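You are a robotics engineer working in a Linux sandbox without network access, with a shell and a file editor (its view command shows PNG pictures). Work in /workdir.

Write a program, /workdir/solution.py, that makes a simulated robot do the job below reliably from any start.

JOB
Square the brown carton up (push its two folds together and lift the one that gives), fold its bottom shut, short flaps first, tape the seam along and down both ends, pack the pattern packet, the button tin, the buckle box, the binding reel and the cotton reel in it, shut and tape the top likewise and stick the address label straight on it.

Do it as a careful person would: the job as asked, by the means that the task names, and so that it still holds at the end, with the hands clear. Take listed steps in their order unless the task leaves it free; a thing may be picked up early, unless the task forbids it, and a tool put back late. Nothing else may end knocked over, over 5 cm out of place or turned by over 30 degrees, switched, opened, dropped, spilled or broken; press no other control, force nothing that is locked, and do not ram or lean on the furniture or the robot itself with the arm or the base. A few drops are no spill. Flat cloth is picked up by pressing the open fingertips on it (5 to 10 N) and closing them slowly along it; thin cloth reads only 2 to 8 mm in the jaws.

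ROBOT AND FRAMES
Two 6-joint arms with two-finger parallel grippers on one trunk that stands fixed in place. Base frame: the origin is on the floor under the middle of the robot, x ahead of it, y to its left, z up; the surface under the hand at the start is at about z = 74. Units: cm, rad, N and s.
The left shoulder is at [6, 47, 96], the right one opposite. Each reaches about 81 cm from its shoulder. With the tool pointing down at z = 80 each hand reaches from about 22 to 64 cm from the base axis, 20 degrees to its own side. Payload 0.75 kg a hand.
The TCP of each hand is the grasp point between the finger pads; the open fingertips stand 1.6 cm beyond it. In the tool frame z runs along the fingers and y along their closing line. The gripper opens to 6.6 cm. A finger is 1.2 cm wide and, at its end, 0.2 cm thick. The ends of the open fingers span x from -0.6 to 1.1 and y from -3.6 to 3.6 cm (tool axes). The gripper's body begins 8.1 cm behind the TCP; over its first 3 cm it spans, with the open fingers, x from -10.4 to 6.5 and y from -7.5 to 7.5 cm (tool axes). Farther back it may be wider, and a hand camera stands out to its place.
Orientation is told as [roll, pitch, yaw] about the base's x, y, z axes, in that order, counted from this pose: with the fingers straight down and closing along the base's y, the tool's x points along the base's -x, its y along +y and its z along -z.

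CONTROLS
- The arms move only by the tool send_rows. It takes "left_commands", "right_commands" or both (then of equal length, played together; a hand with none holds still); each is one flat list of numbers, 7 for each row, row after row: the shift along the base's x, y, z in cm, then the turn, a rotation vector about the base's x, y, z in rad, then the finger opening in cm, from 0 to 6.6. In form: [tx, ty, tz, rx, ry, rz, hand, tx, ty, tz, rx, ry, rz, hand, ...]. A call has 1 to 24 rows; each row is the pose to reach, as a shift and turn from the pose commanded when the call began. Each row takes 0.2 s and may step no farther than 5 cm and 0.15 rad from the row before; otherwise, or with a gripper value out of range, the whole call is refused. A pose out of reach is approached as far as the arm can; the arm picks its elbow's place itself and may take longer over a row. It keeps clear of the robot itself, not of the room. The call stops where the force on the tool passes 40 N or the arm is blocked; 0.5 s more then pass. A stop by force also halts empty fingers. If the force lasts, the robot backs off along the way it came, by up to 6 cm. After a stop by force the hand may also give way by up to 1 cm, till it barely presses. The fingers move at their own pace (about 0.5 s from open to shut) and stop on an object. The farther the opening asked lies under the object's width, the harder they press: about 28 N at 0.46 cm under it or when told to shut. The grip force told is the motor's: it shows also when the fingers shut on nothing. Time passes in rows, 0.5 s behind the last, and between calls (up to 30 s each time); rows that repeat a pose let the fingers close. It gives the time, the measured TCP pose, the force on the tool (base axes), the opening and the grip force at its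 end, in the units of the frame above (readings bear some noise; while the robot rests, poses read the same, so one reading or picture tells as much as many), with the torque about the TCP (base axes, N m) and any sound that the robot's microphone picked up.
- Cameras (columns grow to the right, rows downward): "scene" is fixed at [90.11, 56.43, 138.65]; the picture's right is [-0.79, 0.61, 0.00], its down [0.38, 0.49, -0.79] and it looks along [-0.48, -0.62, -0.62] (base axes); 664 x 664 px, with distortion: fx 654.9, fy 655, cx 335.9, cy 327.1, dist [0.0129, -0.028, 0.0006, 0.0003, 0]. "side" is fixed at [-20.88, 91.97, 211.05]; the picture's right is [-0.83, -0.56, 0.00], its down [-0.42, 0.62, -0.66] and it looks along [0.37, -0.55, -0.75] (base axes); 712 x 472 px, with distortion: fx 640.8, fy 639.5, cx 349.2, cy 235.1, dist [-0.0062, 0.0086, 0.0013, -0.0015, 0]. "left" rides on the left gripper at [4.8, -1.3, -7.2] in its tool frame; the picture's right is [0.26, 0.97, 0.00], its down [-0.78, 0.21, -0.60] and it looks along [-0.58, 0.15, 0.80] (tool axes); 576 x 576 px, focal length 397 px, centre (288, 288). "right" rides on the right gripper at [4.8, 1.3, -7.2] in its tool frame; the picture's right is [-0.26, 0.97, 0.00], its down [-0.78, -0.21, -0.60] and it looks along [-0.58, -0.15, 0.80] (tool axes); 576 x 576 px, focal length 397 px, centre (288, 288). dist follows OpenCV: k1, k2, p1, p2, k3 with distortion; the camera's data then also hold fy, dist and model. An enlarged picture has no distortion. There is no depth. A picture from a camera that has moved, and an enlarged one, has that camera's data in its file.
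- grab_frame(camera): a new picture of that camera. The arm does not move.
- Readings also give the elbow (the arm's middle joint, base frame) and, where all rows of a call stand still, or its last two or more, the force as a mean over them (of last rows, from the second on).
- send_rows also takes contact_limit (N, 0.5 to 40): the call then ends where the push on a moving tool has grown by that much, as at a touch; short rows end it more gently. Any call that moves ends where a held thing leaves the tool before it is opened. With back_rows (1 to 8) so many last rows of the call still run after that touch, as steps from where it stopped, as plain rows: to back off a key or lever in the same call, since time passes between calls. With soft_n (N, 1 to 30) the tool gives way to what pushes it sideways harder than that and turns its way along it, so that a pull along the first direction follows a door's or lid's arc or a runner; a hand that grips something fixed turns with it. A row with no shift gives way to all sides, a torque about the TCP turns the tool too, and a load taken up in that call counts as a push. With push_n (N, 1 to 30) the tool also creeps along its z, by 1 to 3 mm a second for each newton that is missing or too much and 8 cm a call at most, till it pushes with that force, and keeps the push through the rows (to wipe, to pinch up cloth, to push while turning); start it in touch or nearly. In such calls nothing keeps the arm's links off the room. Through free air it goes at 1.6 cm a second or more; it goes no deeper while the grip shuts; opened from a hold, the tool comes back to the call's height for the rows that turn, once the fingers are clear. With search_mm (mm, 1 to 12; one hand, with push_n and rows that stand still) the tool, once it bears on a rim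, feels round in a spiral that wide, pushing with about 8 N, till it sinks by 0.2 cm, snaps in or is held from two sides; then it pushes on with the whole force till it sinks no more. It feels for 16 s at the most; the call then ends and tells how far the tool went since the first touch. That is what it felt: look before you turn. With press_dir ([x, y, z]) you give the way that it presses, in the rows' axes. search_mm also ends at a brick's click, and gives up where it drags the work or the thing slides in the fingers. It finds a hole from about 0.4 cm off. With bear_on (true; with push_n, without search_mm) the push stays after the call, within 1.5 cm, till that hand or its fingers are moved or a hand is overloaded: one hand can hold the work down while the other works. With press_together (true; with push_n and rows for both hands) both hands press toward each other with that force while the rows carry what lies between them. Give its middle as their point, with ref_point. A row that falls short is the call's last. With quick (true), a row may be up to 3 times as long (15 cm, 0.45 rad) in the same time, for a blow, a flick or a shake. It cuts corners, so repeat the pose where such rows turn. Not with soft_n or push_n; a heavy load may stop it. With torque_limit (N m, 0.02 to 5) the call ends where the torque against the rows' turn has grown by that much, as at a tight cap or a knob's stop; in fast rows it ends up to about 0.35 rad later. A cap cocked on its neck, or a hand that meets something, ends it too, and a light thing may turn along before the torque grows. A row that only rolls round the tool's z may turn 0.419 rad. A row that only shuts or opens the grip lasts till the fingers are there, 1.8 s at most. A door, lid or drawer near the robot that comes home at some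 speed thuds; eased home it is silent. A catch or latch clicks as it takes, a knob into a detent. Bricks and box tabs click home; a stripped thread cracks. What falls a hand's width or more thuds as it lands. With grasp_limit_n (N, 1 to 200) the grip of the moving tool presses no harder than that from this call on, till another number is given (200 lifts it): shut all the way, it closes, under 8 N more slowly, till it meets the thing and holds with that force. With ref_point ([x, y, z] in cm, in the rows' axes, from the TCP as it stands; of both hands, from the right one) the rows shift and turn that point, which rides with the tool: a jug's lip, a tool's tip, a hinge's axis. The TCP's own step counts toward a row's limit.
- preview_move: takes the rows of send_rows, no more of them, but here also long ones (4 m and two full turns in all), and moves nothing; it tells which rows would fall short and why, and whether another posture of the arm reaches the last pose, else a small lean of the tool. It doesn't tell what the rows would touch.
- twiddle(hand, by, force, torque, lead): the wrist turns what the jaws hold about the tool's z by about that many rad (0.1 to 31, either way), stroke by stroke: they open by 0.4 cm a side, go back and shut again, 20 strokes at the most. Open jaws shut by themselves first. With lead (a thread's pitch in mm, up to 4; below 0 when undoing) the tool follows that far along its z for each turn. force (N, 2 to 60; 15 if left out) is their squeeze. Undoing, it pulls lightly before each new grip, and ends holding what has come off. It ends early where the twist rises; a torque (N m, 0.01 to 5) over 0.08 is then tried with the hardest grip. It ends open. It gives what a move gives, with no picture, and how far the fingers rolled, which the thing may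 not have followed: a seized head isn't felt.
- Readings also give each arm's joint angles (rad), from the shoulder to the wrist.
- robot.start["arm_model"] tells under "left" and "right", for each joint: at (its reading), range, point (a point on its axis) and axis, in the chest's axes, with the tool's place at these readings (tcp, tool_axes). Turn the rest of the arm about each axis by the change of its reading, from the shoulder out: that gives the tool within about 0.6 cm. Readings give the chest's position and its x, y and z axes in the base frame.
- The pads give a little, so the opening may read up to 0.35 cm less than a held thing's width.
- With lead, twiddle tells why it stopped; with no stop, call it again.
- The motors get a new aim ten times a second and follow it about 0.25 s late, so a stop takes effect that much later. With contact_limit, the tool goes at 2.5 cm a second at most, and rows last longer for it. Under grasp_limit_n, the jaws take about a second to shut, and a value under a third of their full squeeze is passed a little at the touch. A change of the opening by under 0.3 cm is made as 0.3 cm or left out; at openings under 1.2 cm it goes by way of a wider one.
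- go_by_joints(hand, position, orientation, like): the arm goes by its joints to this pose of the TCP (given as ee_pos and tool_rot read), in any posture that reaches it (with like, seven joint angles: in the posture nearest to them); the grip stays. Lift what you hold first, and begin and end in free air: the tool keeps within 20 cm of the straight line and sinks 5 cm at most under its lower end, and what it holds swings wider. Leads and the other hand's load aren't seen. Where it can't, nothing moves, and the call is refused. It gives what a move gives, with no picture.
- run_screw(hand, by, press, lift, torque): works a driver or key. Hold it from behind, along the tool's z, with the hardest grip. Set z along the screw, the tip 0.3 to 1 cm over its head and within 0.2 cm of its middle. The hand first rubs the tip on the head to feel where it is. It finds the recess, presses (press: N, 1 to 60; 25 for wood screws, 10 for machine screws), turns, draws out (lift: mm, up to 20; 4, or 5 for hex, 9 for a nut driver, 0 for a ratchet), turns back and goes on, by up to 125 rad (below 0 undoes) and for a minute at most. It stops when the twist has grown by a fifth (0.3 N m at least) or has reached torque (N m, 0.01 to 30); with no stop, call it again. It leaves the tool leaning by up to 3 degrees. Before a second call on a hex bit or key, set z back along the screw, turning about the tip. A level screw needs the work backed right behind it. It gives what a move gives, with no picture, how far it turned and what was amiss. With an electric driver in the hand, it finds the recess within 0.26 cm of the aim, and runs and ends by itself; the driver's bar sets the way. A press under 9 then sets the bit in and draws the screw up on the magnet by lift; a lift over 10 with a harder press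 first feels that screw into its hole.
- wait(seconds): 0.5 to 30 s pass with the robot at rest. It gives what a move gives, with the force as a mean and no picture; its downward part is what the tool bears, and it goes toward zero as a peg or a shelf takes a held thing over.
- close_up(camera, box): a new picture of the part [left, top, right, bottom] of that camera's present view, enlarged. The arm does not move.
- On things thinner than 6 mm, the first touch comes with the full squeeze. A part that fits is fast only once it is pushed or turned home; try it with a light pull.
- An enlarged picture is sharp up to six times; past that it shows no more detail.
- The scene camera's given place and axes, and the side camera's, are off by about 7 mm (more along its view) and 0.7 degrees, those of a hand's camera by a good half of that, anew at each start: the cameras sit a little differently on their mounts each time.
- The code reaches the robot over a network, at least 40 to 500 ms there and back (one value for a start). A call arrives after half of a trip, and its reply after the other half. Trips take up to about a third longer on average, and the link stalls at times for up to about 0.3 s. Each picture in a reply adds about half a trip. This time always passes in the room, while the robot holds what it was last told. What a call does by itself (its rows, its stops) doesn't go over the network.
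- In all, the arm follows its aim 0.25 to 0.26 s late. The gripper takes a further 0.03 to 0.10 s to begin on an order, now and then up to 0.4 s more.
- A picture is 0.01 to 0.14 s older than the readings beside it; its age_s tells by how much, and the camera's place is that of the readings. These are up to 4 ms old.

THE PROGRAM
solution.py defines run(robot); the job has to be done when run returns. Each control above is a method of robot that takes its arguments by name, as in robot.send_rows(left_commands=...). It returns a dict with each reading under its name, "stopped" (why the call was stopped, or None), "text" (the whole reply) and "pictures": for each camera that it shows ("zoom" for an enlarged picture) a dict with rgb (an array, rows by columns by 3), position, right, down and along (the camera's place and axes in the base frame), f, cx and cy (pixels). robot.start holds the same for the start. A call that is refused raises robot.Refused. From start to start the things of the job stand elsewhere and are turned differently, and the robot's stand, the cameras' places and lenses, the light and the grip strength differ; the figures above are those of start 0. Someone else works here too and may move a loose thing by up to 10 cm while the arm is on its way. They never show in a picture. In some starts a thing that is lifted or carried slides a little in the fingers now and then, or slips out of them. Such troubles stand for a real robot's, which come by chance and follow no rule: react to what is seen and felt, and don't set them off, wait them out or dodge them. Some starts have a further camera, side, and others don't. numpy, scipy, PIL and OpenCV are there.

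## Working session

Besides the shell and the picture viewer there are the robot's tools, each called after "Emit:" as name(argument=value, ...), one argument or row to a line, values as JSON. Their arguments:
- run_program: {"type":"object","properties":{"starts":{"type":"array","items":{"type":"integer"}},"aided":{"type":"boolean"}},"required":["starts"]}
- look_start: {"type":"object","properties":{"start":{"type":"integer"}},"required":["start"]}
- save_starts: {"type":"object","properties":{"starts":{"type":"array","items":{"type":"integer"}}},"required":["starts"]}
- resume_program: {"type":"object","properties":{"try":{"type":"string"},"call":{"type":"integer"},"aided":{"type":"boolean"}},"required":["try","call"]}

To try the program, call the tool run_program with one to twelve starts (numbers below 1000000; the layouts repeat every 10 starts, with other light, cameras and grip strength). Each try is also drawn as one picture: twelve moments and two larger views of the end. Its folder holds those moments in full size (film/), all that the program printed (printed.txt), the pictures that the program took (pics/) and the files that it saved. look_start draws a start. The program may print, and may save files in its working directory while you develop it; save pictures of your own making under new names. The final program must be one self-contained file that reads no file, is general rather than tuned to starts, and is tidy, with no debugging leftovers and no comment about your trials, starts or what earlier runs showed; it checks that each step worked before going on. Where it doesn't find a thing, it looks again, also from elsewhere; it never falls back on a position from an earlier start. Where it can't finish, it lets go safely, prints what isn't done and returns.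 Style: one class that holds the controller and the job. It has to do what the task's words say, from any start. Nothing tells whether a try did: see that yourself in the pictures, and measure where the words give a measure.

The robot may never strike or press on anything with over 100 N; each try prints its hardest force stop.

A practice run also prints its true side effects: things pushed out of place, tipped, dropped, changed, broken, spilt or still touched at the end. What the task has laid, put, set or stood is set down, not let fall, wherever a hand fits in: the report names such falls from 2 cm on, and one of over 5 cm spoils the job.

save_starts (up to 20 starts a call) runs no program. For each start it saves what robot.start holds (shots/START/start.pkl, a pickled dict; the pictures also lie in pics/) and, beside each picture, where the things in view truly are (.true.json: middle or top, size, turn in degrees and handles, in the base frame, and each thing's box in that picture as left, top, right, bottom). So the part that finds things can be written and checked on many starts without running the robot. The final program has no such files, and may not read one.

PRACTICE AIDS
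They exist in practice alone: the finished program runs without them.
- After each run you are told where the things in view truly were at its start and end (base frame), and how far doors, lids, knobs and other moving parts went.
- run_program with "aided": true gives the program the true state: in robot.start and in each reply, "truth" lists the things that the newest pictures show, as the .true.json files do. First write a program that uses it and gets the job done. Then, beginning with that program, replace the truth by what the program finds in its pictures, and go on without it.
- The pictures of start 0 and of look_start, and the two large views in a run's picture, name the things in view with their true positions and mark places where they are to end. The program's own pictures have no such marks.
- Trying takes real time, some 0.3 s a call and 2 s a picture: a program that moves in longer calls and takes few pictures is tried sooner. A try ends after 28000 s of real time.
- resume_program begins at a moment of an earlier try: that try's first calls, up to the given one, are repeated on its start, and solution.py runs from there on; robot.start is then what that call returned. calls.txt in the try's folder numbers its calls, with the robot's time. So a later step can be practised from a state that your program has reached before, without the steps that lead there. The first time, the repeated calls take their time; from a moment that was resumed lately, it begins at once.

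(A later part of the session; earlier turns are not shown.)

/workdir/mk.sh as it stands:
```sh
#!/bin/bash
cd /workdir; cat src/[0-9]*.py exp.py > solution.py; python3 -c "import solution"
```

```bash
cd /workdir && ./mk.sh && grep -n "> 30:" solution.py; cat src/50_tape.py
```

```text
    # ---------------------------------------------------------------- taping

    @staticmethod
    def gun_grasp(tilt):
        return tool_axes(vec(sind(tilt), 0, -cosd(tilt)), vec(0, -1, 0))

    def holding(self, point, G, at=np.zeros(3), force=np.zeros(3), bear=1.0):
        """The right hand's pose that brings a spot of the gun, whose axes are G, to a point, and its push there."""
        tilt, forth, up = self.grasp
        handle = HANDLE + vec(forth, 0, up)
        return (point + G @ (handle - at), G @ self.gun_grasp(tilt), None,
                wrench(force, G @ (at - handle)) + wrench(UP * 4 * bear, G @ (vec(3, 0, 0) - handle)))

    def held_gun(self, pose, grasp):
        """The gun's middle and axes with the right hand at a pose."""
        G = pose[1] @ self.gun_grasp(grasp[0]).T
        return pose[0] - G @ (HANDLE + vec(grasp[1], 0, grasp[2])), G

    def roller(self, pose):
        centre, G = self.held_gun(pose, self.grasp)
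        return centre + G @ ROLLER

    def over_gun(self, x, y, yaw, rise, bear=1.0):
        """The pose for the gun at its resting place or above it, as little askew as the forearm's range allows."""
        def pose(askew, rise):
            G = turn(UP, yaw + askew) @ turn(vec(0, -1, 0), np.interp(rise, [2, 12], [0, 18]) + 45 - self.grasp[0])
            return self.holding(vec(x, y, TABLE + 3.8 + rise) + turn(UP, yaw) @ HANDLE, G, HANDLE, bear=bear)

        def cost(askew):
            rolls = vec(*(postures("right", *pose(askew, rise)[:2])[0][3] for rise in (0, 12)),
                        now if abs(now) > 2.5 else np.nan)
            beyond = np.abs(rolls[:2] - self.offset["right"][3]).max() > 2.93
            return abs(askew - 0.1) + 99 * (beyond or np.nanmax(rolls) - np.nanmin(rolls) > 3)

        now = self.planned["right"][3]
        return pose(min(range(-15, 16), key=cost), rise)

    def swing_gun(self, goal):
        """Carry the gun between its resting place and the carton, by way of a high pose well off the carton."""
        roll = (self.planned["right"][3] + postures("right", *goal[:2])[0][3]) / 2
        for pose in (forward("right", vec(0.1 - 0.2 * roll, -0.25, 1.85, roll, 0.9, 0)), goal[:2]):
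            self.swing(False, right=pose)

    def sight_gun(self):
        """Look how the gun sits in the right hand."""
        def shape(*grasp):
            return gun_solids(*self.held_gun(self.pose("right"), grasp))

        views = [self.view(camera, self.pose("right")[0], 20) for camera in ("right", *self.fixed)]
        grasp, against, length = match(views, gun_masks, shape, [self.grasp], [4, 0.7, 0.5], (1.5, 5))
        if self.reply["right_finger_gap"] < 1.2:
            raise RuntimeError("the tape gun has left the hand")
        if against < 0.3 and length > 5:
            self.grasp = grasp
        tilt, forth, up = self.grasp
        self.load["right"] = [(GUN_OUTLINE - HANDLE - vec(forth, 0, up)) @ self.gun_grasp(tilt)]

    def draw_gun_back(self):
        """Draw the gun to its resting place by the handle's end; lying askew, it has the label feeder in the way."""
        def by_end(x, y, yaw, rise=0.0):
            G = turn(UP, yaw)
            return at_tip(vec(x, y, TABLE + 3.4 + rise) + G @ vec(-13, HANDLE[1], 0), G @ DOWNWARD)

        self.park("right")
        self.swing(right=(*by_end(*self.gun, 11), 4.8))
        self.move(2, right=by_end(*self.gun, 3.2))
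        self.settle("right")
        if self.move(1.5, right=by_end(*self.gun)) and self.grip("right", 0):
            self.note(f"draw gap {self.reply['right_finger_gap']} q {self.joints('right')}", self.aim["right"][0], 20, ["right"])
            self.move(1.0, right=by_end(*self.rest))
            self.note(f"drawn gap {self.reply['right_finger_gap']} q {self.joints('right')}", self.aim["right"][0], 20, ["right"])
            self.grip("right", 4.8)
        self.move(2, right=self.shifted("right", UP * 11))
        self.park("right")
        self.gun = self.find(TAPE_GUN, "right", vec(*self.rest[:2], TABLE), 25)

    def take_gun(self, fallen=False):
        """Take the tape gun by its handle and lift it."""
        def approach(*place):
            self.swing(right=(*self.over_gun(*place, 10)[:2], OPEN))

        def look():
            place = self.close_in(TAPE_GUN, "right", self.gun, approach, self.fixed)
            self.gun = place[:3]
            return place

        def caught():
            return 1.7 < self.reply["right_finger_gap"] < 2.8

        for _ in range(4):
            self.grasp = vec(45, 0, 0)
            place = look()
            if self.rest is None or not fallen and np.linalg.norm((self.gun - self.rest)[:2]) > 4.5:
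                self.rest = self.gun
            off = self.gun - self.rest
            if np.linalg.norm(off[:2]) < 9 and np.linalg.norm(off * (1, 1, 0.3)) > 4.5:
                self.draw_gun_back()
                place = look()
            self.move(2, right=self.over_gun(*self.gun, 2.5, 0))
            if not self.reply["stopped"]:
                self.settle("right")
                if self.still_there(TAPE_GUN, "right", place, self.fixed):
                    self.move(1.5, right=self.over_gun(*self.gun, 0, 0))
                    self.grip("right", 0)
            self.note(f"gun gap {self.reply['right_finger_gap']} q {self.joints('right')}")
            if caught():
                self.follow(1.5, right=[self.over_gun(*self.gun, rise) for rise in (2, 12)])
                if caught():
                    break
                fallen = True
            self.grip("right", OPEN)
            self.move(2, right=self.over_gun(*self.gun, 10, 0))
            self.park("right")
            self.gun = self.find(TAPE_GUN, "right", vec(*self.gun[:2], TABLE), 25)
        else:
            raise RuntimeError("the tape gun's handle is not caught")
        self.grasp[0] += 8
        self.sight_gun()

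    def return_gun(self):
        """Lay the gun down where it was first taken from; if it slips out on the way, take it up again for that."""
        for _ in range(3):
            if self.reply["right_finger_gap"] < 1.2:
                del self.load["right"]
                self.park("right")
                self.gun = self.find(TAPE_GUN, "right", vec(*(self.rim[:2] + self.rest[:2]) / 2, TABLE))
                self.take_gun(fallen=True)
            self.swing_gun(self.over_gun(*self.rest, 12))
            if self.reply["right_finger_gap"] >= 1.2:
                break
        self.gun = self.rest
        self.sight_gun()
        self.follow(2, right=[self.over_gun(*self.gun, rise) for rise in (12, 2)])
        self.settle("right")
        self.follow(0.7, right=[self.over_gun(*self.gun, 0), self.over_gun(*self.gun, -0.3, 0)])
        self.note("gun down", vec(*self.gun[:2], 78), 18)
        self.grip("right", OPEN)
        del self.load["right"]
        self.follow(2, right=[self.over_gun(*self.gun, rise, 0) for rise in (2, 12)])

    def roll_tape(self):
        """Roll the tape up the right end, along the seam and down the left end; the left hand holds the flaps down.

        False if a bare stretch was not heard to take tape."""
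        top, way, bare = self.rim + UP * 0.25, self.along, not self.taped
        across, half, miss, heard = np.cross(way, UP), LONG / 2 + CARD, np.zeros(3), []

        def on(a, z, facing, lean, force=0.0, clear=0.0):
            """The roller on the carton, `a` along and `z` above the top's middle; the handle leans ahead by `lean`."""
            normal = UP * cosd(facing) + way * sind(facing)
            nose = -UP * cosd(lean) - way * sind(lean)
            G = np.column_stack([nose, np.cross(nose, across), -across])
            # The arm lags to one side while the handle swings ahead.
            lead = across * 0.65 * (a > 0 and facing == 0)
            return self.holding(top + way * a + UP * z + normal * (ROLLER_RADIUS + clear) + miss + lead,
                                G, ROLLER, -normal * force)

        def roll(*stops):
            """Pass the stops, and make up for what the gun gives in the grip as it swings about the handle."""
            self.follow(1.0, right=[on(*stop) for stop in stops])
            heard.extend(re.findall("rip", self.reply.get("heard") or ""))
            _, _, facing, _, force, *_ = stops[-1]
            normal, roller = UP * cosd(facing) + way * sind(facing), self.roller(self.pose("right"))
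            off = roller - self.roller(self.aim["right"])
            lag = off @ normal * (force > 0)
            deeper = np.clip(1.2 * lag, max(-1.4, -2.6 - miss @ normal), 1.4)
            miss[:] += (normal - UP * 0.8 * (facing > 0)) * deeper - across * ((roller - top) @ across) / 2
            self.rolled(top, way, miss, off)
            if np.linalg.norm(off) > 4 or np.abs(miss).max() > 4 or self.reply["right_finger_gap"] < 1.2:
                raise RuntimeError("the tape gun does not follow the carton")
            return lag

        def align():
            """See from the left hand how far the roller is beside the seam; the gun has turned so far in the jaws."""
            view, roller = self.view("left"), self.roller(self.pose("right"))
            warmth = view.red + view.yellow / 2
            line = top + np.outer(np.linspace(3, 8, 12) + max((roller - top) @ way, -half), way)
            seam, depth = max(stripe(view, -np.log(view.light) / 2, line, across, 0.3),
                              stripe(view, warmth, line, across, 4.8), key=lambda s: s[1])
            strip, height = stripe(view, warmth, roller + np.outer(np.linspace(0, 2, 6), UP), across, 4.8)
            self.kept("left", [view], f"seam {seam:.2f} {depth:.2f} strip {strip:.2f} {height:.2f}")
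            if min(height, depth) > 0.2:
                self.grasp[0] += np.degrees((strip - seam) / (ROLLER - HANDLE)[0])

        def lay(facing, force, *spots):
            """Press the roller on at one spot and roll it to the others; again and harder until tape is heard."""
            for harder in (0, 2, 4) if bare else (2,):
                stops, heard[:] = [(a, z, facing, lean, force + harder) for a, z, lean in spots], []
                for _ in range(4):
                    if roll(stops[0]) > -0.45:
                        break
                for stop in stops[1:]:
                    roll(stop)
                if heard or not bare or harder == 4:
                    return bool(heard) or not bare
                roll((*stops[-1][:4], 0, 2), (*stops[0][:4], 0, 2))

        self.swing_gun(on(-half, 2, -90, -10, 0, 3))
        self.sight_gun()
        self.move(right=on(-half, 2, -90, -10, 0, 2))
        self.settle("right")
        self.bear("left", 20)
        align()
        roll((-half, 1, -90, -10, 0, 2), (-half, -5.2, -90, -10, 0, 2), (-half, -5.2, -90, -10, 0, 1))
        whole = lay(-90, 6, (-half, -5.2, -10), (-half, -3.7, -10))
        roll((-half, -1, -90, -10, 6))
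        roll((-half, 1, -90, -10, 2), (-half, 2.5, -90, -8, 0))
        miss -= way * (miss @ way) * 0.7
        align()
        roll((1.2 - half, 0, 0, 0, 0, 1.3), (1.2 - half, 0, 0, 0, 0, 0.5))
        if not lay(0, 9, (1.2 - half, 0, 0), (-7, 0, 8), (-3, 0, 10)):
            raise RuntimeError("the tape does not take on the seam")
        align()
        level, self.taped = miss[2], True
        self.move(left=self.shifted("left", UP * 4 + way * 3))
        self.settle("left")
        spot, R = self.rim + across * 6 + way * 4, self.leaning(-across, 32)
        self.follow(left=[(*at_tip(spot + UP * 4 + way * 3, R), OPEN), at_tip(spot + UP * 1.05, R)])
        self.bear("left", 20)
        roll((-3, 0, 0, 10, 0, 0.7))
        whole &= lay(0, 9, (-2.5, 0, 12), (3, 0, 30), (half - 2.5, 0, 50))
        for beyond in (2.2, 3.4, 4.6):
            if roll((half + beyond, 0, 0, 55, 8)) < -1.45:
                break
        miss += UP * (level - miss[2]) + way * (beyond - 2.2 - miss @ way / 2)
        roll((half, -2.2, 90, 55, 0, 1))
        whole &= lay(90, 5, (half, -2.2, 55), (half, -3.7, 55), (half, -5.5, 55))
        roll((half, -5.5, 90, 50, 0, 3), (half, -4, 90, 40, 0, 7))
        miss[:] = 0
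        roll((half, 5, 90, 30, 0, 7), (half - 6, 11, 90, 25, 0, 2))
        return whole

    def shows_tape(self):
        """Whether tape is seen all along the seam and on both ends."""
        def contrast(view, spot, normal):
            pixels = project(view, spot + np.outer([-5, -1, 1, 5], np.cross(self.along, UP))).astype(int)
            in_picture = (pixels >= 0).all() and (pixels < view.light.shape[::-1]).all()
            if unit(view.origin - spot) @ normal < 0.2 or not in_picture:
                return np.nan
            tints = np.array([image[pixels[:, 1], pixels[:, 0]]
                              for image in (view.red, view.yellow, np.log(view.light))])
            return np.abs(tints[:, 1:3, None] - tints[:, None, ::3]).sum(axis=0).min()

        top, views, ends = self.rim + UP * 0.25, [self.view(camera, self.rim) for camera in self.fixed], {}
        for hand in HANDS:
            out = -self.along * MIRROR[hand]
            edge = top + out * (LONG / 2 + CARD)
            ends[hand] = [(edge - UP * z, out) for z in (1.6, 3.7)]
            look = max(self.outlooks(hand, edge, 20, 34),
                       key=lambda q: unit(carried(self.lens[hand], *forward(hand, q)).origin - edge) @ out)
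            self.swing(**{hand: forward(hand, look)})
            views.append(self.view(hand))
            self.park(hand)
        seam = [(top + self.along * a, UP) for a in np.arange(-10, 10.1, 1.25)]
        right, left, seam = (np.fmax.reduce([[contrast(view, *spot) for spot in spots] for view in views])
                             for spots in (ends["right"], ends["left"], seam))
        self.kept("tape", views, f"{[(10 * s).round(1) for s in (right, seam, left)]}")
        return not ((right < 0.06).any() or (left < 0.12).any() or (seam < 0.13).sum() > 1)

    def tape(self):
        """Tape the seam and both ends, and go over them again if a stretch stays bare."""
        self.taped = False
        for _ in range(3):
            if self.taped:
                R = turn(UP, 12) @ tool_axes(-self.along * sind(40) - UP * cosd(40), np.cross(self.along, UP))
                self.swing(left=(*at_tip(self.rim + self.along * 6.7 + UP * 4, R), 4.6))
                self.move(1.5, left=at_tip(self.rim + self.along * 6.7 + UP * CARD, R))
            self.take_gun()
            try:
                whole = self.roll_tape()
            except RuntimeError:
                self.note(f"TROUBLE in pass {traceback.format_exc()[-200:]}")
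                whole = False
                self.adopt("right")
                self.move(2, right=self.shifted("right", UP * 12))
            if self.taped:
                self.move(left=self.shifted("left", UP * 8))
                self.settle("left")
                self.park("left")
            self.return_gun()
            self.park("right")
            self.sight([90] * 4, hands=HANDS if self.taped else ["right"])
            self.note(f"tape heard {whole}")
            if whole and self.shows_tape():
                return
        raise RuntimeError("the tape does not cover the seam and both ends")
```

Emit:
run_program(
  starts=[233,245,246,247,250,252,254,258,259,261],
  aided=true,
)

```text
start 233: the program ran to its end; ended at 400 s after 233 calls; force stops 0; side effects: none; picture: runs/079_start233/film.png
truly, at the start (base frame, cm): brown carton middle [43.0, 3.5, 74.2], turned -90.0 degrees; pattern packet middle [67.8, 29.9, 75.9], turned -129.0 degrees; brown carton inside top [38.5, 3.5, 81.8], turned -90.0 degrees; button tin middle [64.1, 39.5, 76.1], turned -133.0 degrees; buckle box middle [58.0, 32.9, 76.0], turned -141.0 degrees; binding reel middle [57.9, 45.4, 76.0], turned -133.0 degrees; cotton reel middle [51.7, 38.8, 77.4], turned -133.0 degrees; address label middle [47.5, -45.8, 82.4], turned -90.0 degrees; brown carton front bottom flap middle [34.1, 3.5, 74.2], turned to 0.0 degrees (shut 90.0, open 0.0); brown carton left bottom flap middle [34.5, 7.0, 74.8], turned to 0.0 degrees (shut 90.0, open 0.0); brown carton back bottom flap middle [34.1, -11.5, 75.1], turned to 0.0 degrees (shut 90.0, open 0.0); brown carton left wall middle [43.0, 7.0, 74.8], turned to 2.0 degrees (shut 90.0, open 0.0); brown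 carton back wall middle [43.0, -11.5, 75.1], turned to 178.0 degrees (shut 90.0, open 0.0); brown carton front top flap middle [51.9, 3.5, 74.2], turned to 0.0 degrees (shut 90.0, open 0.0); brown carton left top flap middle [51.5, 7.0, 74.8], turned to 0.0 degrees (shut 90.0, open 0.0); brown carton back top flap middle [51.9, -11.5, 75.1], turned to 0.0 degrees (shut 90.0, open 0.0)
truly, at the end (base frame, cm): brown carton middle [34.4, -11.4, 86.6], turned -31.0 degrees; pattern packet middle [67.8, 29.9, 75.9], turned -129.0 degrees; brown carton inside top [38.4, -4.8, 91.1], turned -31.0 degrees; button tin middle [64.1, 39.5, 76.1], turned -133.0 degrees; buckle box middle [58.0, 32.9, 76.0], turned -141.0 degrees; binding reel middle [57.9, 45.4, 76.0], turned -133.0 degrees; cotton reel middle [51.7, 38.8, 77.4], turned -133.0 degrees; address label middle [47.5, -45.8, 82.4], turned -90.0 degrees; label feeder middle [50.1, -45.8, 78.6], turned -90.0 degrees; packing tool board middle [45.0, -39.0, 74.4], turned -90.0 degrees; red tape gun middle [44.7, -33.0, 77.8], turned 9.0 degrees
truly, parts that move: brown carton front bottom flap turns from 90 (shut) to 0 (open) degrees: 0 at the start, -3 to 90.3 on the way, 90.2 at the end; brown carton left bottom flap turns from 90 (shut) to 0 (open) degrees: 0 at the start, 0 to 127 on the way, 90 at the end; brown carton back bottom flap turns from 90 (shut) to 0 (open) degrees: 0 at the start, -6 to 90.3 on the way, 90.3 at the end; brown carton left wall turns from 90 (shut) to 0 (open) degrees: 2 at the start, 2 to 135 on the way, 87.4 at the end; brown carton back wall turns from 90 (shut) to 0 (open) degrees: 178 at the start, 45 to 178 on the way, 92.6 at the end; brown carton front top flap turns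 from 90 (shut) to 0 (open) degrees: 0 at the start, 0 to 8.9 on the way, 0.5 at the end; brown carton left top flap turns from 90 (shut) to 0 (open) degrees: 0 at the start, 0 to 0 on the way, 0 at the end; brown carton back top flap turns from 90 (shut) to 0 (open) degrees: 0 at the start, -2.2 to 2.7 on the way, 1.6 at the end

start 245: the program ran to its end; ended at 414 s after 265 calls; force stops 9, the hardest at 66 N; side effects: none; picture: runs/079_start245/film.png
truly, at the start (base frame, cm): brown carton middle [37.2, 15.5, 74.2], turned -90.0 degrees; pattern packet middle [43.7, 44.4, 75.9], turned 98.0 degrees; brown carton inside top [32.7, 15.5, 81.8], turned -90.0 degrees; button tin middle [53.2, 40.4, 76.1], turned 94.0 degrees; buckle box middle [52.6, 49.4, 76.0], turned 86.0 degrees; binding reel middle [61.7, 41.0, 76.0], turned 94.0 degrees; cotton reel middle [61.2, 50.0, 77.4], turned 94.0 degrees; address label middle [51.3, -39.7, 82.4], turned -91.0 degrees; brown carton back bottom flap middle [28.2, 0.5, 75.1], turned to 0.0 degrees (shut 90.0, open 0.0); brown carton back wall middle [37.1, 0.5, 75.1], turned to 178.0 degrees (shut 90.0, open 0.0); brown carton front bottom flap middle [28.3, 15.5, 74.2], turned to 0.0 degrees (shut 90.0, open 0.0); brown carton left bottom flap middle [28.7, 19.0, 74.8], turned to 0.0 degrees (shut 90.0, open 0.0); brown carton left wall middle [37.2, 19.0, 74.8], turned to 2.0 degrees (shut 90.0, open 0.0); brown carton back top flap middle [46.0, 0.4, 75.1], turned to 0.0 degrees (shut 90.0, open 0.0); brown carton front top flap middle [46.1, 15.4, 74.2], turned to 0.0 degrees (shut 90.0, open 0.0); brown carton left top flap middle [45.7, 18.9, 74.8], turned to 0.0 degrees (shut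 90.0, open 0.0)
truly, at the end (base frame, cm): brown carton middle [35.7, -12.7, 86.6], turned -29.0 degrees; pattern packet middle [43.7, 44.4, 75.9], turned 98.0 degrees; brown carton inside top [39.5, -6.0, 91.1], turned -29.0 degrees; button tin middle [53.2, 40.4, 76.1], turned 94.0 degrees; buckle box middle [52.6, 49.4, 76.0], turned 86.0 degrees; binding reel middle [61.7, 41.0, 76.0], turned 94.0 degrees; cotton reel middle [61.2, 50.0, 77.4], turned 94.0 degrees; address label middle [51.7, -39.6, 82.4], turned -91.0 degrees; label feeder middle [54.3, -39.7, 78.6], turned -91.0 degrees; goods board middle [54.5, 45.0, 74.4], turned 94.0 degrees; packing tool board middle [49.1, -32.9, 74.4], turned -91.0 degrees; brown carton front bottom flap middle [37.2, -10.0, 94.0], turned to 53.1 degrees (shut 90.0, open 0.0)
truly, parts that move: brown carton back bottom flap turns from 90 (shut) to 0 (open) degrees: 0 at the start, -5.8 to 90.3 on the way, 53.1 at the end; brown carton back wall turns from 90 (shut) to 0 (open) degrees: 178 at the start, 45 to 178 on the way, 92.6 at the end; brown carton front bottom flap turns from 90 (shut) to 0 (open) degrees: 0 at the start, 0 to 90.3 on the way, 53.1 at the end; brown carton left bottom flap turns from 90 (shut) to 0 (open) degrees: 0 at the start, 0 to 127.7 on the way, 88.8 at the end; brown carton left wall turns from 90 (shut) to 0 (open) degrees: 2 at the start, 2 to 135 on the way, 87.4 at the end; brown carton back top flap turns from 90 (shut) to 0 (open) degrees: 0 at the start, -1.7 to 0.6 on the way, -1.2 at the end; brown carton front top flap turns from 90 (shut) to 0 (open) degrees: 0 at the start, 0 to 6.9 on the way, 1.3 at the end; brown carton left top flap turns from 90 (shut) to 0 (open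) degrees: 0 at the start, 0 to 0 on the way, 0 at the end

start 246: the program ran to its end; ended at 428 s after 265 calls; force stops 0; side effects: none; picture: runs/079_start246/film.png
truly, at the start (base frame, cm): brown carton middle [45.3, 10.4, 74.2], turned -87.0 degrees; pattern packet middle [59.3, 35.2, 75.9], turned -84.0 degrees; brown carton inside top [40.8, 10.2, 81.8], turned -87.0 degrees; button tin middle [50.0, 39.4, 76.1], turned -88.0 degrees; buckle box middle [50.3, 30.4, 76.0], turned -96.0 degrees; binding reel middle [41.4, 39.1, 76.0], turned -88.0 degrees; cotton reel middle [41.7, 30.1, 77.4], turned -88.0 degrees; address label middle [54.8, -41.4, 82.4], turned -86.0 degrees; brown carton back bottom flap middle [37.2, -5.1, 75.1], turned to 0.0 degrees (shut 90.0, open 0.0); brown carton front bottom flap middle [36.4, 9.9, 74.2], turned to 0.0 degrees (shut 90.0, open 0.0); brown carton back wall middle [46.1, -4.6, 75.1], turned to 178.0 degrees (shut 90.0, open 0.0); brown carton left bottom flap middle [36.6, 13.4, 74.8], turned to 0.0 degrees (shut 90.0, open 0.0); goods board middle [48.5, 34.8, 74.4], turned -88.0 degrees; brown carton left wall middle [45.1, 13.9, 74.8], turned to 2.0 degrees (shut 90.0, open 0.0); brown carton back top flap middle [55.0, -4.1, 75.1], turned to 0.0 degrees (shut 90.0, open 0.0); brown carton front top flap middle [54.1, 10.9, 74.2], turned to 0.0 degrees (shut 90.0, open 0.0)
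truly, at the end (base frame, cm): brown carton middle [34.4, -12.5, 86.6], turned -33.0 degrees; pattern packet middle [59.3, 35.3, 75.9], turned -84.0 degrees; brown carton inside top [38.6, -6.1, 91.1], turned -33.0 degrees; button tin middle [50.0, 39.4, 76.1], turned -88.0 degrees; buckle box middle [50.3, 30.4, 76.0], turned -96.0 degrees; binding reel middle [41.4, 39.1, 76.0], turned -88.0 degrees; cotton reel middle [41.7, 30.1, 77.4], turned -88.0 degrees; address label middle [54.8, -41.4, 82.4], turned -86.0 degrees; label feeder middle [57.4, -41.2, 78.6], turned -86.0 degrees; goods board middle [48.5, 34.9, 74.4], turned -88.0 degrees; packing tool board middle [51.9, -34.7, 74.4], turned -86.0 degrees
truly, parts that move: brown carton back bottom flap turns from 90 (shut) to 0 (open) degrees: 0 at the start, -6.1 to 90.3 on the way, 90.3 at the end; brown carton front bottom flap turns from 90 (shut) to 0 (open) degrees: 0 at the start, -3.5 to 90.3 on the way, 90.2 at the end; brown carton back wall turns from 90 (shut) to 0 (open) degrees: 178 at the start, 45 to 178 on the way, 92.6 at the end; brown carton left bottom flap turns from 90 (shut) to 0 (open) degrees: 0 at the start, 0 to 128 on the way, 90 at the end; brown carton left wall turns from 90 (shut) to 0 (open) degrees: 2 at the start, 2 to 135 on the way, 87.4 at the end; brown carton back top flap turns from 90 (shut) to 0 (open) degrees: 0 at the start, -1.7 to 2.7 on the way, 1 at the end; brown carton front top flap turns from 90 (shut) to 0 (open) degrees: 0 at the start, -0.5 to 5.7 on the way, 1 at the end; brown carton left top flap turns from 90 (shut) to 0 (open) degrees: 0 at the start, 0 to 0 on the way, 0 at the end

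start 247: the program ran to its end; ended at 384 s after 251 calls; force stops 12, the hardest at 62 N; side effects: none; picture: runs/079_start247/film.png
truly, at the start (base frame, cm): brown carton middle [39.0, 0.1, 74.2], turned -99.0 degrees; pattern packet middle [54.8, 49.2, 75.9], turned -7.0 degrees; brown carton inside top [34.6, 0.8, 81.8], turned -99.0 degrees; button tin middle [48.7, 41.0, 76.1], turned -11.0 degrees; buckle box middle [57.6, 39.4, 76.0], turned -19.0 degrees; binding reel middle [47.2, 32.6, 76.0], turned -11.0 degrees; cotton reel middle [56.0, 30.9, 77.4], turned -11.0 degrees; address label middle [46.8, -48.1, 82.4], turned -90.0 degrees; brown carton back wall middle [36.7, -14.7, 75.1], turned to 178.0 degrees (shut 90.0, open 0.0); brown carton back bottom flap middle [27.9, -13.3, 75.1], turned to 0.0 degrees (shut 90.0, open 0.0); brown carton front bottom flap middle [30.2, 1.5, 74.2], turned to 0.0 degrees (shut 90.0, open 0.0); brown carton left wall middle [39.5, 3.6, 74.8], turned to 2.0 degrees (shut 90.0, open 0.0); brown carton left bottom flap middle [31.1, 4.9, 74.8], turned to 0.0 degrees (shut 90.0, open 0.0); brown carton back top flap middle [45.5, -16.0, 75.1], turned to 0.0 degrees (shut 90.0, open 0.0); brown carton front top flap middle [47.7, -1.2, 74.2], turned to 0.0 degrees (shut 90.0, open 0.0); brown carton left top flap middle [47.9, 2.3, 74.8], turned to 0.0 degrees (shut 90.0, open 0.0)
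truly, at the end (base frame, cm): brown carton middle [35.4, -12.7, 86.6], turned -29.0 degrees; pattern packet middle [54.8, 49.2, 75.9], turned -7.0 degrees; brown carton inside top [39.1, -6.0, 91.1], turned -29.0 degrees; button tin middle [48.7, 41.0, 76.1], turned -11.0 degrees; buckle box middle [57.6, 39.4, 76.0], turned -19.0 degrees; binding reel middle [47.2, 32.6, 76.0], turned -11.0 degrees; cotton reel middle [56.0, 30.9, 77.4], turned -11.0 degrees; address label middle [47.0, -48.2, 82.4], turned -91.0 degrees; label feeder middle [49.6, -48.2, 78.6], turned -91.0 degrees; packing tool board middle [44.4, -41.3, 74.4], turned -90.0 degrees; red tape gun middle [49.1, -34.5, 77.8], turned 41.0 degrees; goods board middle [52.9, 38.6, 74.4], turned -11.0 degrees; brown carton front bottom flap middle [36.9, -10.0, 94.0], turned to 53.0 degrees (shut 90.0, open 0.0)
truly, parts that move: brown carton back wall turns from 90 (shut) to 0 (open) degrees: 178 at the start, 45 to 178 on the way, 92.6 at the end; brown carton back bottom flap turns from 90 (shut) to 0 (open) degrees: 0 at the start, -6.4 to 90.3 on the way, 53 at the end; brown carton front bottom flap turns from 90 (shut) to 0 (open) degrees: 0 at the start, -1.9 to 90.3 on the way, 53 at the end; brown carton left wall turns from 90 (shut) to 0 (open) degrees: 2 at the start, 2 to 135 on the way, 87.4 at the end; brown carton left bottom flap turns from 90 (shut) to 0 (open) degrees: 0 at the start, 0 to 127.1 on the way, 88.8 at the end; brown carton back top flap turns from 90 (shut) to 0 (open) degrees: 0 at the start, 0 to 0.9 on the way, 0.3 at the end; brown carton front top flap turns from 90 (shut) to 0 (open) degrees: 0 at the start, -0.1 to 5.8 on the way, 1.7 at the end; brown carton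 left top flap turns from 90 (shut) to 0 (open) degrees: 0 at the start, 0 to 0 on the way, 0 at the end

start 250: the program ran to its end; ended at 433 s after 248 calls; force stops 9, the hardest at 68 N; side effects: none; picture: runs/079_start250/film.png
truly, at the start (base frame, cm): brown carton middle [40.7, -2.8, 74.2], turned -97.0 degrees; pattern packet middle [46.2, 17.1, 75.9], turned -180.0 degrees; brown carton inside top [36.2, -2.3, 81.8], turned -97.0 degrees; button tin middle [51.3, 26.0, 76.1], turned 176.0 degrees; buckle box middle [42.3, 26.6, 76.0], turned 168.0 degrees; binding reel middle [51.9, 34.6, 76.0], turned 176.0 degrees; cotton reel middle [42.9, 35.2, 77.4], turned 176.0 degrees; address label middle [48.9, -53.2, 82.4], turned -94.0 degrees; brown carton front bottom flap middle [31.8, -1.8, 74.2], turned to 0.0 degrees (shut 90.0, open 0.0); brown carton left bottom flap middle [32.6, 1.6, 74.8], turned to 0.0 degrees (shut 90.0, open 0.0); brown carton back bottom flap middle [30.1, -16.7, 75.1], turned to 0.0 degrees (shut 90.0, open 0.0); brown carton left wall middle [41.1, 0.6, 74.8], turned to 2.0 degrees (shut 90.0, open 0.0); brown carton back wall middle [39.0, -17.7, 75.1], turned to 178.0 degrees (shut 90.0, open 0.0); brown carton front top flap middle [49.5, -3.9, 74.2], turned to 0.0 degrees (shut 90.0, open 0.0); brown carton left top flap middle [49.5, -0.3, 74.8], turned to 0.0 degrees (shut 90.0, open 0.0); goods board middle [46.9, 27.9, 74.4], turned 176.0 degrees
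truly, at the end (base frame, cm): brown carton middle [35.6, -12.3, 86.6], turned -31.0 degrees; pattern packet middle [46.2, 17.1, 75.9], turned -180.0 degrees; brown carton inside top [39.5, -5.7, 91.1], turned -31.0 degrees; button tin middle [51.3, 26.0, 76.1], turned 176.0 degrees; buckle box middle [42.3, 26.6, 76.0], turned 168.0 degrees; binding reel middle [51.9, 34.6, 76.0], turned 176.0 degrees; cotton reel middle [42.9, 35.2, 77.4], turned 176.0 degrees; address label middle [49.2, -53.2, 82.4], turned -95.0 degrees; label feeder middle [51.8, -53.4, 78.6], turned -95.0 degrees; packing tool board middle [47.1, -46.2, 74.4], turned -94.0 degrees; red tape gun middle [50.6, -38.9, 77.8], turned 43.0 degrees; goods board middle [46.9, 27.9, 74.4], turned 176.0 degrees; brown carton front bottom flap middle [37.2, -9.7, 94.0], turned to 53.1 degrees (shut 90.0, open 0.0)
truly, parts that move: brown carton front bottom flap turns from 90 (shut) to 0 (open) degrees: 0 at the start, -1.1 to 90.3 on the way, 53.1 at the end; brown carton left bottom flap turns from 90 (shut) to 0 (open) degrees: 0 at the start, 0 to 127.4 on the way, 88.8 at the end; brown carton back bottom flap turns from 90 (shut) to 0 (open) degrees: 0 at the start, -6 to 90.3 on the way, 53 at the end; brown carton left wall turns from 90 (shut) to 0 (open) degrees: 2 at the start, 2 to 135 on the way, 87.4 at the end; brown carton back wall turns from 90 (shut) to 0 (open) degrees: 178 at the start, 45 to 178 on the way, 92.6 at the end; brown carton front top flap turns from 90 (shut) to 0 (open) degrees: 0 at the start, -0.2 to 6.9 on the way, 1.5 at the end; brown carton left top flap turns from 90 (shut) to 0 (open) degrees: 0 at the start, 0 to 1.4 on the way, 1.1 at the end; brown carton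 back top flap turns from 90 (shut) to 0 (open) degrees: 0 at the start, -1.5 to 0.2 on the way, -1.5 at the end

start 252: the program ran to its end; ended at 473 s after 232 calls; force stops 0; side effects: none; picture: runs/079_start252/film.png
truly, at the start (base frame, cm): brown carton middle [33.8, 10.2, 74.2], turned -79.0 degrees; pattern packet middle [55.6, 39.4, 75.9], turned -146.0 degrees; brown carton inside top [29.5, 9.4, 81.8], turned -79.0 degrees; button tin middle [54.9, 49.6, 76.1], turned -150.0 degrees; buckle box middle [47.1, 45.0, 76.0], turned -158.0 degrees; binding reel middle [50.5, 57.0, 76.0], turned -150.0 degrees; cotton reel middle [42.7, 52.4, 77.4], turned -150.0 degrees; address label middle [42.4, -40.0, 82.4], turned -95.0 degrees; brown carton front bottom flap middle [25.1, 8.5, 74.2], turned to 0.0 degrees (shut 90.0, open 0.0); brown carton back bottom flap middle [28.0, -6.2, 75.1], turned to 0.0 degrees (shut 90.0, open 0.0); brown carton left bottom flap middle [24.8, 12.0, 74.8], turned to 0.0 degrees (shut 90.0, open 0.0); brown carton back wall middle [36.7, -4.5, 75.1], turned to 178.0 degrees (shut 90.0, open 0.0); brown carton left wall middle [33.1, 13.7, 74.8], turned to 2.0 degrees (shut 90.0, open 0.0); brown carton front top flap middle [42.5, 12.0, 74.2], turned to 0.0 degrees (shut 90.0, open 0.0); brown carton left top flap middle [41.5, 15.3, 74.8], turned to 0.0 degrees (shut 90.0, open 0.0); brown carton back top flap middle [45.4, -2.7, 75.1], turned to 0.0 degrees (shut 90.0, open 0.0)
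truly, at the end (base frame, cm): brown carton middle [34.2, -12.0, 86.6], turned -32.0 degrees; pattern packet middle [55.6, 39.4, 75.9], turned -146.0 degrees; brown carton inside top [38.2, -5.5, 91.1], turned -32.0 degrees; button tin middle [54.9, 49.6, 76.1], turned -150.0 degrees; buckle box middle [47.1, 45.0, 76.0], turned -158.0 degrees; binding reel middle [50.5, 57.0, 76.0], turned -150.0 degrees; cotton reel middle [42.7, 52.4, 77.4], turned -150.0 degrees; address label middle [42.4, -40.0, 82.4], turned -95.0 degrees; label feeder middle [44.9, -40.2, 78.6], turned -95.0 degrees; goods board middle [50.2, 48.7, 74.4], turned -150.0 degrees; packing tool board middle [40.5, -33.0, 74.4], turned -95.0 degrees; red tape gun middle [41.4, -26.8, 77.8], turned 6.0 degrees
truly, parts that move: brown carton front bottom flap turns from 90 (shut) to 0 (open) degrees: 0 at the start, -2.7 to 90.3 on the way, 90.2 at the end; brown carton back bottom flap turns from 90 (shut) to 0 (open) degrees: 0 at the start, -6 to 90.3 on the way, 90.3 at the end; brown carton left bottom flap turns from 90 (shut) to 0 (open) degrees: 0 at the start, 0 to 127.4 on the way, 90 at the end; brown carton back wall turns from 90 (shut) to 0 (open) degrees: 178 at the start, 45 to 178 on the way, 92.6 at the end; brown carton left wall turns from 90 (shut) to 0 (open) degrees: 2 at the start, 2 to 135 on the way, 87.4 at the end; brown carton front top flap turns from 90 (shut) to 0 (open) degrees: 0 at the start, -1 to 8 on the way, 0.1 at the end; brown carton left top flap turns from 90 (shut) to 0 (open) degrees: 0 at the start, 0 to 0 on the way, 0 at the end; brown carton back top flap turns from 90 (shut) to 0 (open) degrees: 0 at the start, -3.5 to 1.4 on the way, 1.2 at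 the end

start 254: the program ran to its end; ended at 409 s after 237 calls; force stops 0; side effects: none; picture: runs/079_start254/film.png
truly, at the start (base frame, cm): brown carton middle [42.8, 3.5, 74.2], turned -68.0 degrees; pattern packet middle [40.3, 42.8, 75.9], turned 75.0 degrees; brown carton inside top [38.7, 1.8, 81.8], turned -68.0 degrees; button tin middle [47.6, 35.6, 76.1], turned 71.0 degrees; buckle box middle [50.5, 44.1, 76.0], turned 63.0 degrees; binding reel middle [55.7, 32.8, 76.0], turned 71.0 degrees; cotton reel middle [58.6, 41.3, 77.4], turned 71.0 degrees; address label middle [48.9, -46.9, 82.4], turned -93.0 degrees; brown carton left bottom flap middle [33.6, 3.6, 74.8], turned to 0.0 degrees (shut 90.0, open 0.0); brown carton front bottom flap middle [34.6, 0.2, 74.2], turned to 0.0 degrees (shut 90.0, open 0.0); brown carton left wall middle [41.5, 6.7, 74.8], turned to 2.0 degrees (shut 90.0, open 0.0); brown carton back bottom flap middle [40.1, -13.7, 75.1], turned to 0.0 degrees (shut 90.0, open 0.0); goods board middle [50.5, 39.3, 74.4], turned 71.0 degrees; brown carton back wall middle [48.4, -10.5, 75.1], turned to 178.0 degrees (shut 90.0, open 0.0); brown carton left top flap middle [49.4, 9.9, 74.8], turned to 0.0 degrees (shut 90.0, open 0.0); brown carton front top flap middle [51.1, 6.7, 74.2], turned to 0.0 degrees (shut 90.0, open 0.0)
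truly, at the end (base frame, cm): brown carton middle [34.5, -11.6, 86.6], turned -30.0 degrees; pattern packet middle [40.3, 42.8, 75.9], turned 75.0 degrees; brown carton inside top [38.4, -5.0, 91.1], turned -30.0 degrees; button tin middle [47.6, 35.6, 76.1], turned 71.0 degrees; buckle box middle [50.5, 44.1, 76.0], turned 63.0 degrees; binding reel middle [55.7, 32.8, 76.0], turned 71.0 degrees; cotton reel middle [58.6, 41.3, 77.4], turned 71.0 degrees; address label middle [48.9, -46.9, 82.4], turned -93.0 degrees; label feeder middle [51.5, -47.0, 78.6], turned -93.0 degrees; packing tool board middle [46.7, -40.0, 74.4], turned -93.0 degrees; red tape gun middle [47.1, -34.0, 77.8], turned 8.0 degrees; goods board middle [50.5, 39.3, 74.4], turned 71.0 degrees
truly, parts that move: brown carton left bottom flap turns from 90 (shut) to 0 (open) degrees: 0 at the start, 0 to 127.1 on the way, 90 at the end; brown carton front bottom flap turns from 90 (shut) to 0 (open) degrees: 0 at the start, -2.5 to 90.3 on the way, 90.2 at the end; brown carton left wall turns from 90 (shut) to 0 (open) degrees: 2 at the start, 2 to 135 on the way, 87.4 at the end; brown carton back bottom flap turns from 90 (shut) to 0 (open) degrees: 0 at the start, -6.2 to 90.3 on the way, 90.3 at the end; brown carton back wall turns from 90 (shut) to 0 (open) degrees: 178 at the start, 45 to 178 on the way, 92.6 at the end; brown carton left top flap turns from 90 (shut) to 0 (open) degrees: 0 at the start, 0 to 0 on the way, 0 at the end; brown carton front top flap turns from 90 (shut) to 0 (open) degrees: 0 at the start, 0 to 8.3 on the way, 0.1 at the end; brown carton back top flap turns from 90 (shut) to 0 (open) degrees: 0 at the start, -6.5 to 1.2 on the way, 1.2 at the end

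start 258: the program ran to its end; ended at 375 s after 236 calls; force stops 0; side effects: none; picture: runs/079_start258/film.png
truly, at the start (base frame, cm): brown carton middle [38.6, 11.7, 74.2], turned -83.0 degrees; pattern packet middle [55.4, 38.2, 75.9], turned -105.0 degrees; brown carton inside top [34.1, 11.1, 81.8], turned -83.0 degrees; button tin middle [48.2, 45.4, 76.1], turned -109.0 degrees; buckle box middle [45.3, 36.9, 76.0], turned -117.0 degrees; binding reel middle [40.0, 48.2, 76.0], turned -109.0 degrees; cotton reel middle [37.1, 39.7, 77.4], turned -109.0 degrees; address label middle [47.0, -39.5, 82.4], turned -89.0 degrees; brown carton back bottom flap middle [31.6, -4.3, 75.1], turned to 0.0 degrees (shut 90.0, open 0.0); brown carton front bottom flap middle [29.7, 10.6, 74.2], turned to 0.0 degrees (shut 90.0, open 0.0); brown carton left bottom flap middle [29.7, 14.1, 74.8], turned to 0.0 degrees (shut 90.0, open 0.0); brown carton back wall middle [40.4, -3.2, 75.1], turned to 178.0 degrees (shut 90.0, open 0.0); brown carton left wall middle [38.1, 15.1, 74.8], turned to 2.0 degrees (shut 90.0, open 0.0); brown carton back top flap middle [49.2, -2.1, 75.1], turned to 0.0 degrees (shut 90.0, open 0.0); brown carton front top flap middle [47.4, 12.7, 74.2], turned to 0.0 degrees (shut 90.0, open 0.0); brown carton left top flap middle [46.6, 16.2, 74.8], turned to 0.0 degrees (shut 90.0, open 0.0)
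truly, at the end (base frame, cm): brown carton middle [34.8, -11.9, 86.6], turned -29.0 degrees; pattern packet middle [55.4, 38.2, 75.9], turned -105.0 degrees; brown carton inside top [38.5, -5.2, 91.1], turned -29.0 degrees; button tin middle [48.2, 45.4, 76.1], turned -109.0 degrees; buckle box middle [45.3, 36.9, 76.0], turned -117.0 degrees; binding reel middle [40.0, 48.2, 76.0], turned -109.0 degrees; cotton reel middle [37.1, 39.7, 77.4], turned -109.0 degrees; address label middle [47.0, -39.5, 82.4], turned -89.0 degrees; label feeder middle [49.6, -39.4, 78.6], turned -89.0 degrees; goods board middle [45.2, 41.7, 74.4], turned -109.0 degrees; packing tool board middle [44.4, -32.7, 74.4], turned -89.0 degrees; red tape gun middle [44.3, -26.3, 77.8], turned 12.0 degrees
truly, parts that move: brown carton back bottom flap turns from 90 (shut) to 0 (open) degrees: 0 at the start, -5.9 to 90.3 on the way, 90.3 at the end; brown carton front bottom flap turns from 90 (shut) to 0 (open) degrees: 0 at the start, -1.2 to 90.4 on the way, 90.2 at the end; brown carton left bottom flap turns from 90 (shut) to 0 (open) degrees: 0 at the start, 0 to 127.3 on the way, 90 at the end; brown carton back wall turns from 90 (shut) to 0 (open) degrees: 178 at the start, 45 to 178 on the way, 92.6 at the end; brown carton left wall turns from 90 (shut) to 0 (open) degrees: 2 at the start, 2 to 135 on the way, 87.4 at the end; brown carton back top flap turns from 90 (shut) to 0 (open) degrees: 0 at the start, -5.1 to 1.4 on the way, 1.3 at the end; brown carton front top flap turns from 90 (shut) to 0 (open) degrees: 0 at the start, 0 to 8.8 on the way, 0 at the end; brown carton left top flap turns from 90 (shut) to 0 (open) degrees: 0 at the start, 0 to 0 on the way, 0 at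 the end

start 259: the program ran to its end; ended at 370 s after 234 calls; force stops 0; side effects: none; picture: runs/079_start259/film.png
truly, at the start (base frame, cm): brown carton middle [39.8, -5.5, 74.2], turned -107.0 degrees; pattern packet middle [45.8, 25.9, 75.9], turned 138.0 degrees; brown carton inside top [35.5, -4.3, 81.8], turned -107.0 degrees; button tin middle [55.6, 29.1, 76.1], turned 134.0 degrees; buckle box middle [49.3, 35.6, 76.0], turned 126.0 degrees; binding reel middle [61.7, 35.1, 76.0], turned 134.0 degrees; cotton reel middle [55.5, 41.5, 77.4], turned 134.0 degrees; address label middle [46.0, -55.3, 82.4], turned -91.0 degrees; brown carton front bottom flap middle [31.3, -3.0, 74.2], turned to 0.0 degrees (shut 90.0, open 0.0); brown carton left bottom flap middle [32.7, 0.3, 74.8], turned to 0.0 degrees (shut 90.0, open 0.0); brown carton back bottom flap middle [27.0, -17.3, 75.1], turned to 0.0 degrees (shut 90.0, open 0.0); brown carton left wall middle [40.8, -2.2, 74.8], turned to 2.0 degrees (shut 90.0, open 0.0); brown carton back wall middle [35.5, -19.9, 75.1], turned to 178.0 degrees (shut 90.0, open 0.0); brown carton left top flap middle [48.9, -4.6, 74.8], turned to 0.0 degrees (shut 90.0, open 0.0); brown carton front top flap middle [48.3, -8.1, 74.2], turned to 0.0 degrees (shut 90.0, open 0.0); goods board middle [53.6, 33.4, 74.4], turned 134.0 degrees
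truly, at the end (base frame, cm): brown carton middle [34.1, -11.5, 86.6], turned -32.0 degrees; pattern packet middle [45.8, 25.9, 75.9], turned 138.0 degrees; brown carton inside top [38.2, -5.0, 91.1], turned -32.0 degrees; button tin middle [55.6, 29.1, 76.1], turned 134.0 degrees; buckle box middle [49.3, 35.6, 76.0], turned 126.0 degrees; binding reel middle [61.7, 35.1, 76.0], turned 134.0 degrees; cotton reel middle [55.5, 41.5, 77.4], turned 134.0 degrees; address label middle [46.0, -55.3, 82.4], turned -91.0 degrees; label feeder middle [48.6, -55.3, 78.6], turned -91.0 degrees; red tape gun middle [43.3, -42.1, 77.8], turned 11.0 degrees; packing tool board middle [43.6, -48.4, 74.4], turned -91.0 degrees
truly, parts that move: brown carton front bottom flap turns from 90 (shut) to 0 (open) degrees: 0 at the start, -0.5 to 90.3 on the way, 90.2 at the end; brown carton left bottom flap turns from 90 (shut) to 0 (open) degrees: 0 at the start, 0 to 127.3 on the way, 90 at the end; brown carton back bottom flap turns from 90 (shut) to 0 (open) degrees: 0 at the start, -6.2 to 90.3 on the way, 90.3 at the end; brown carton left wall turns from 90 (shut) to 0 (open) degrees: 2 at the start, 2 to 135 on the way, 87.4 at the end; brown carton back wall turns from 90 (shut) to 0 (open) degrees: 178 at the start, 45 to 178 on the way, 92.6 at the end; brown carton left top flap turns from 90 (shut) to 0 (open) degrees: 0 at the start, 0 to 0 on the way, 0 at the end; brown carton front top flap turns from 90 (shut) to 0 (open) degrees: 0 at the start, 0 to 8.9 on the way, 0.8 at the end; brown carton back top flap turns from 90 (shut) to 0 (open) degrees: 0 at the start, -5.7 to 2.3 on the way, -2.1 at the end

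start 261: the program ran to its end; ended at 420 s after 239 calls; force stops 0; side effects: none; picture: runs/079_start261/film.png
truly, at the start (base frame, cm): brown carton middle [44.7, -0.1, 74.2], turned -100.0 degrees; pattern packet middle [43.7, 30.0, 75.9], turned 135.0 degrees; brown carton inside top [40.3, 0.7, 81.8], turned -100.0 degrees; button tin middle [53.6, 32.7, 76.1], turned 131.0 degrees; buckle box middle [47.7, 39.5, 76.0], turned 123.0 degrees; binding reel middle [60.1, 38.3, 76.0], turned 131.0 degrees; cotton reel middle [54.2, 45.1, 77.4], turned 131.0 degrees; address label middle [51.3, -50.7, 82.4], turned -91.0 degrees; brown carton back bottom flap middle [33.4, -13.3, 75.1], turned to 0.0 degrees (shut 90.0, open 0.0); brown carton front bottom flap middle [35.9, 1.4, 74.2], turned to 0.0 degrees (shut 90.0, open 0.0); brown carton left bottom flap middle [36.9, 4.8, 74.8], turned to 0.0 degrees (shut 90.0, open 0.0); brown carton back wall middle [42.1, -14.8, 75.1], turned to 178.0 degrees (shut 90.0, open 0.0); brown carton left wall middle [45.3, 3.4, 74.8], turned to 2.0 degrees (shut 90.0, open 0.0); brown carton back top flap middle [50.9, -16.4, 75.1], turned to 0.0 degrees (shut 90.0, open 0.0); brown carton front top flap middle [53.4, -1.6, 74.2], turned to 0.0 degrees (shut 90.0, open 0.0); brown carton left top flap middle [53.6, 1.9, 74.8], turned to 0.0 degrees (shut 90.0, open 0.0)
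truly, at the end (base frame, cm): brown carton middle [35.4, -12.4, 86.6], turned -32.0 degrees; pattern packet middle [43.7, 30.0, 75.9], turned 135.0 degrees; brown carton inside top [39.5, -5.8, 91.1], turned -32.0 degrees; button tin middle [53.6, 32.7, 76.1], turned 131.0 degrees; buckle box middle [47.7, 39.5, 76.0], turned 123.0 degrees; binding reel middle [60.1, 38.3, 76.0], turned 131.0 degrees; cotton reel middle [54.2, 45.1, 77.4], turned 131.0 degrees; address label middle [51.3, -50.7, 82.4], turned -91.0 degrees; label feeder middle [53.9, -50.7, 78.6], turned -91.0 degrees; packing tool board middle [48.9, -43.9, 74.4], turned -91.0 degrees; red tape gun middle [49.3, -38.2, 77.8], turned 5.0 degrees; goods board middle [51.9, 37.1, 74.4], turned 131.0 degrees
truly, parts that move: brown carton back bottom flap turns from 90 (shut) to 0 (open) degrees: 0 at the start, -5.6 to 90.3 on the way, 90.3 at the end; brown carton front bottom flap turns from 90 (shut) to 0 (open) degrees: 0 at the start, -0.3 to 90.3 on the way, 90.2 at the end; brown carton left bottom flap turns from 90 (shut) to 0 (open) degrees: 0 at the start, 0 to 127.3 on the way, 90 at the end; brown carton back wall turns from 90 (shut) to 0 (open) degrees: 178 at the start, 45 to 178 on the way, 92.6 at the end; brown carton left wall turns from 90 (shut) to 0 (open) degrees: 2 at the start, 2 to 135 on the way, 87.4 at the end; brown carton back top flap turns from 90 (shut) to 0 (open) degrees: 0 at the start, -1.6 to 3.2 on the way, 1.8 at the end; brown carton front top flap turns from 90 (shut) to 0 (open) degrees: 0 at the start, 0 to 5.5 on the way, 0.5 at the end; brown carton left top flap turns from 90 (shut) to 0 (open) degrees: 0 at the start, 0 to 0 on the way, 0 at the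 end
```

```bash
cd /workdir; for s in 245 247 250; do echo "== $s"; grep -n -A40 "DROP" runs/079_start$s/printed.txt | cut -c1-220 | head -44; done; for s in 233 246 252 254 258 259 261; do echo "== $s"; grep -E "DROP|draw|gun gap" runs/079_start$s/printed.txt | cut -c1-200; done
```

```text
== 245
== 247
== 250
== 233
== 246
== 252
== 254
== 258
== 259
== 261
```

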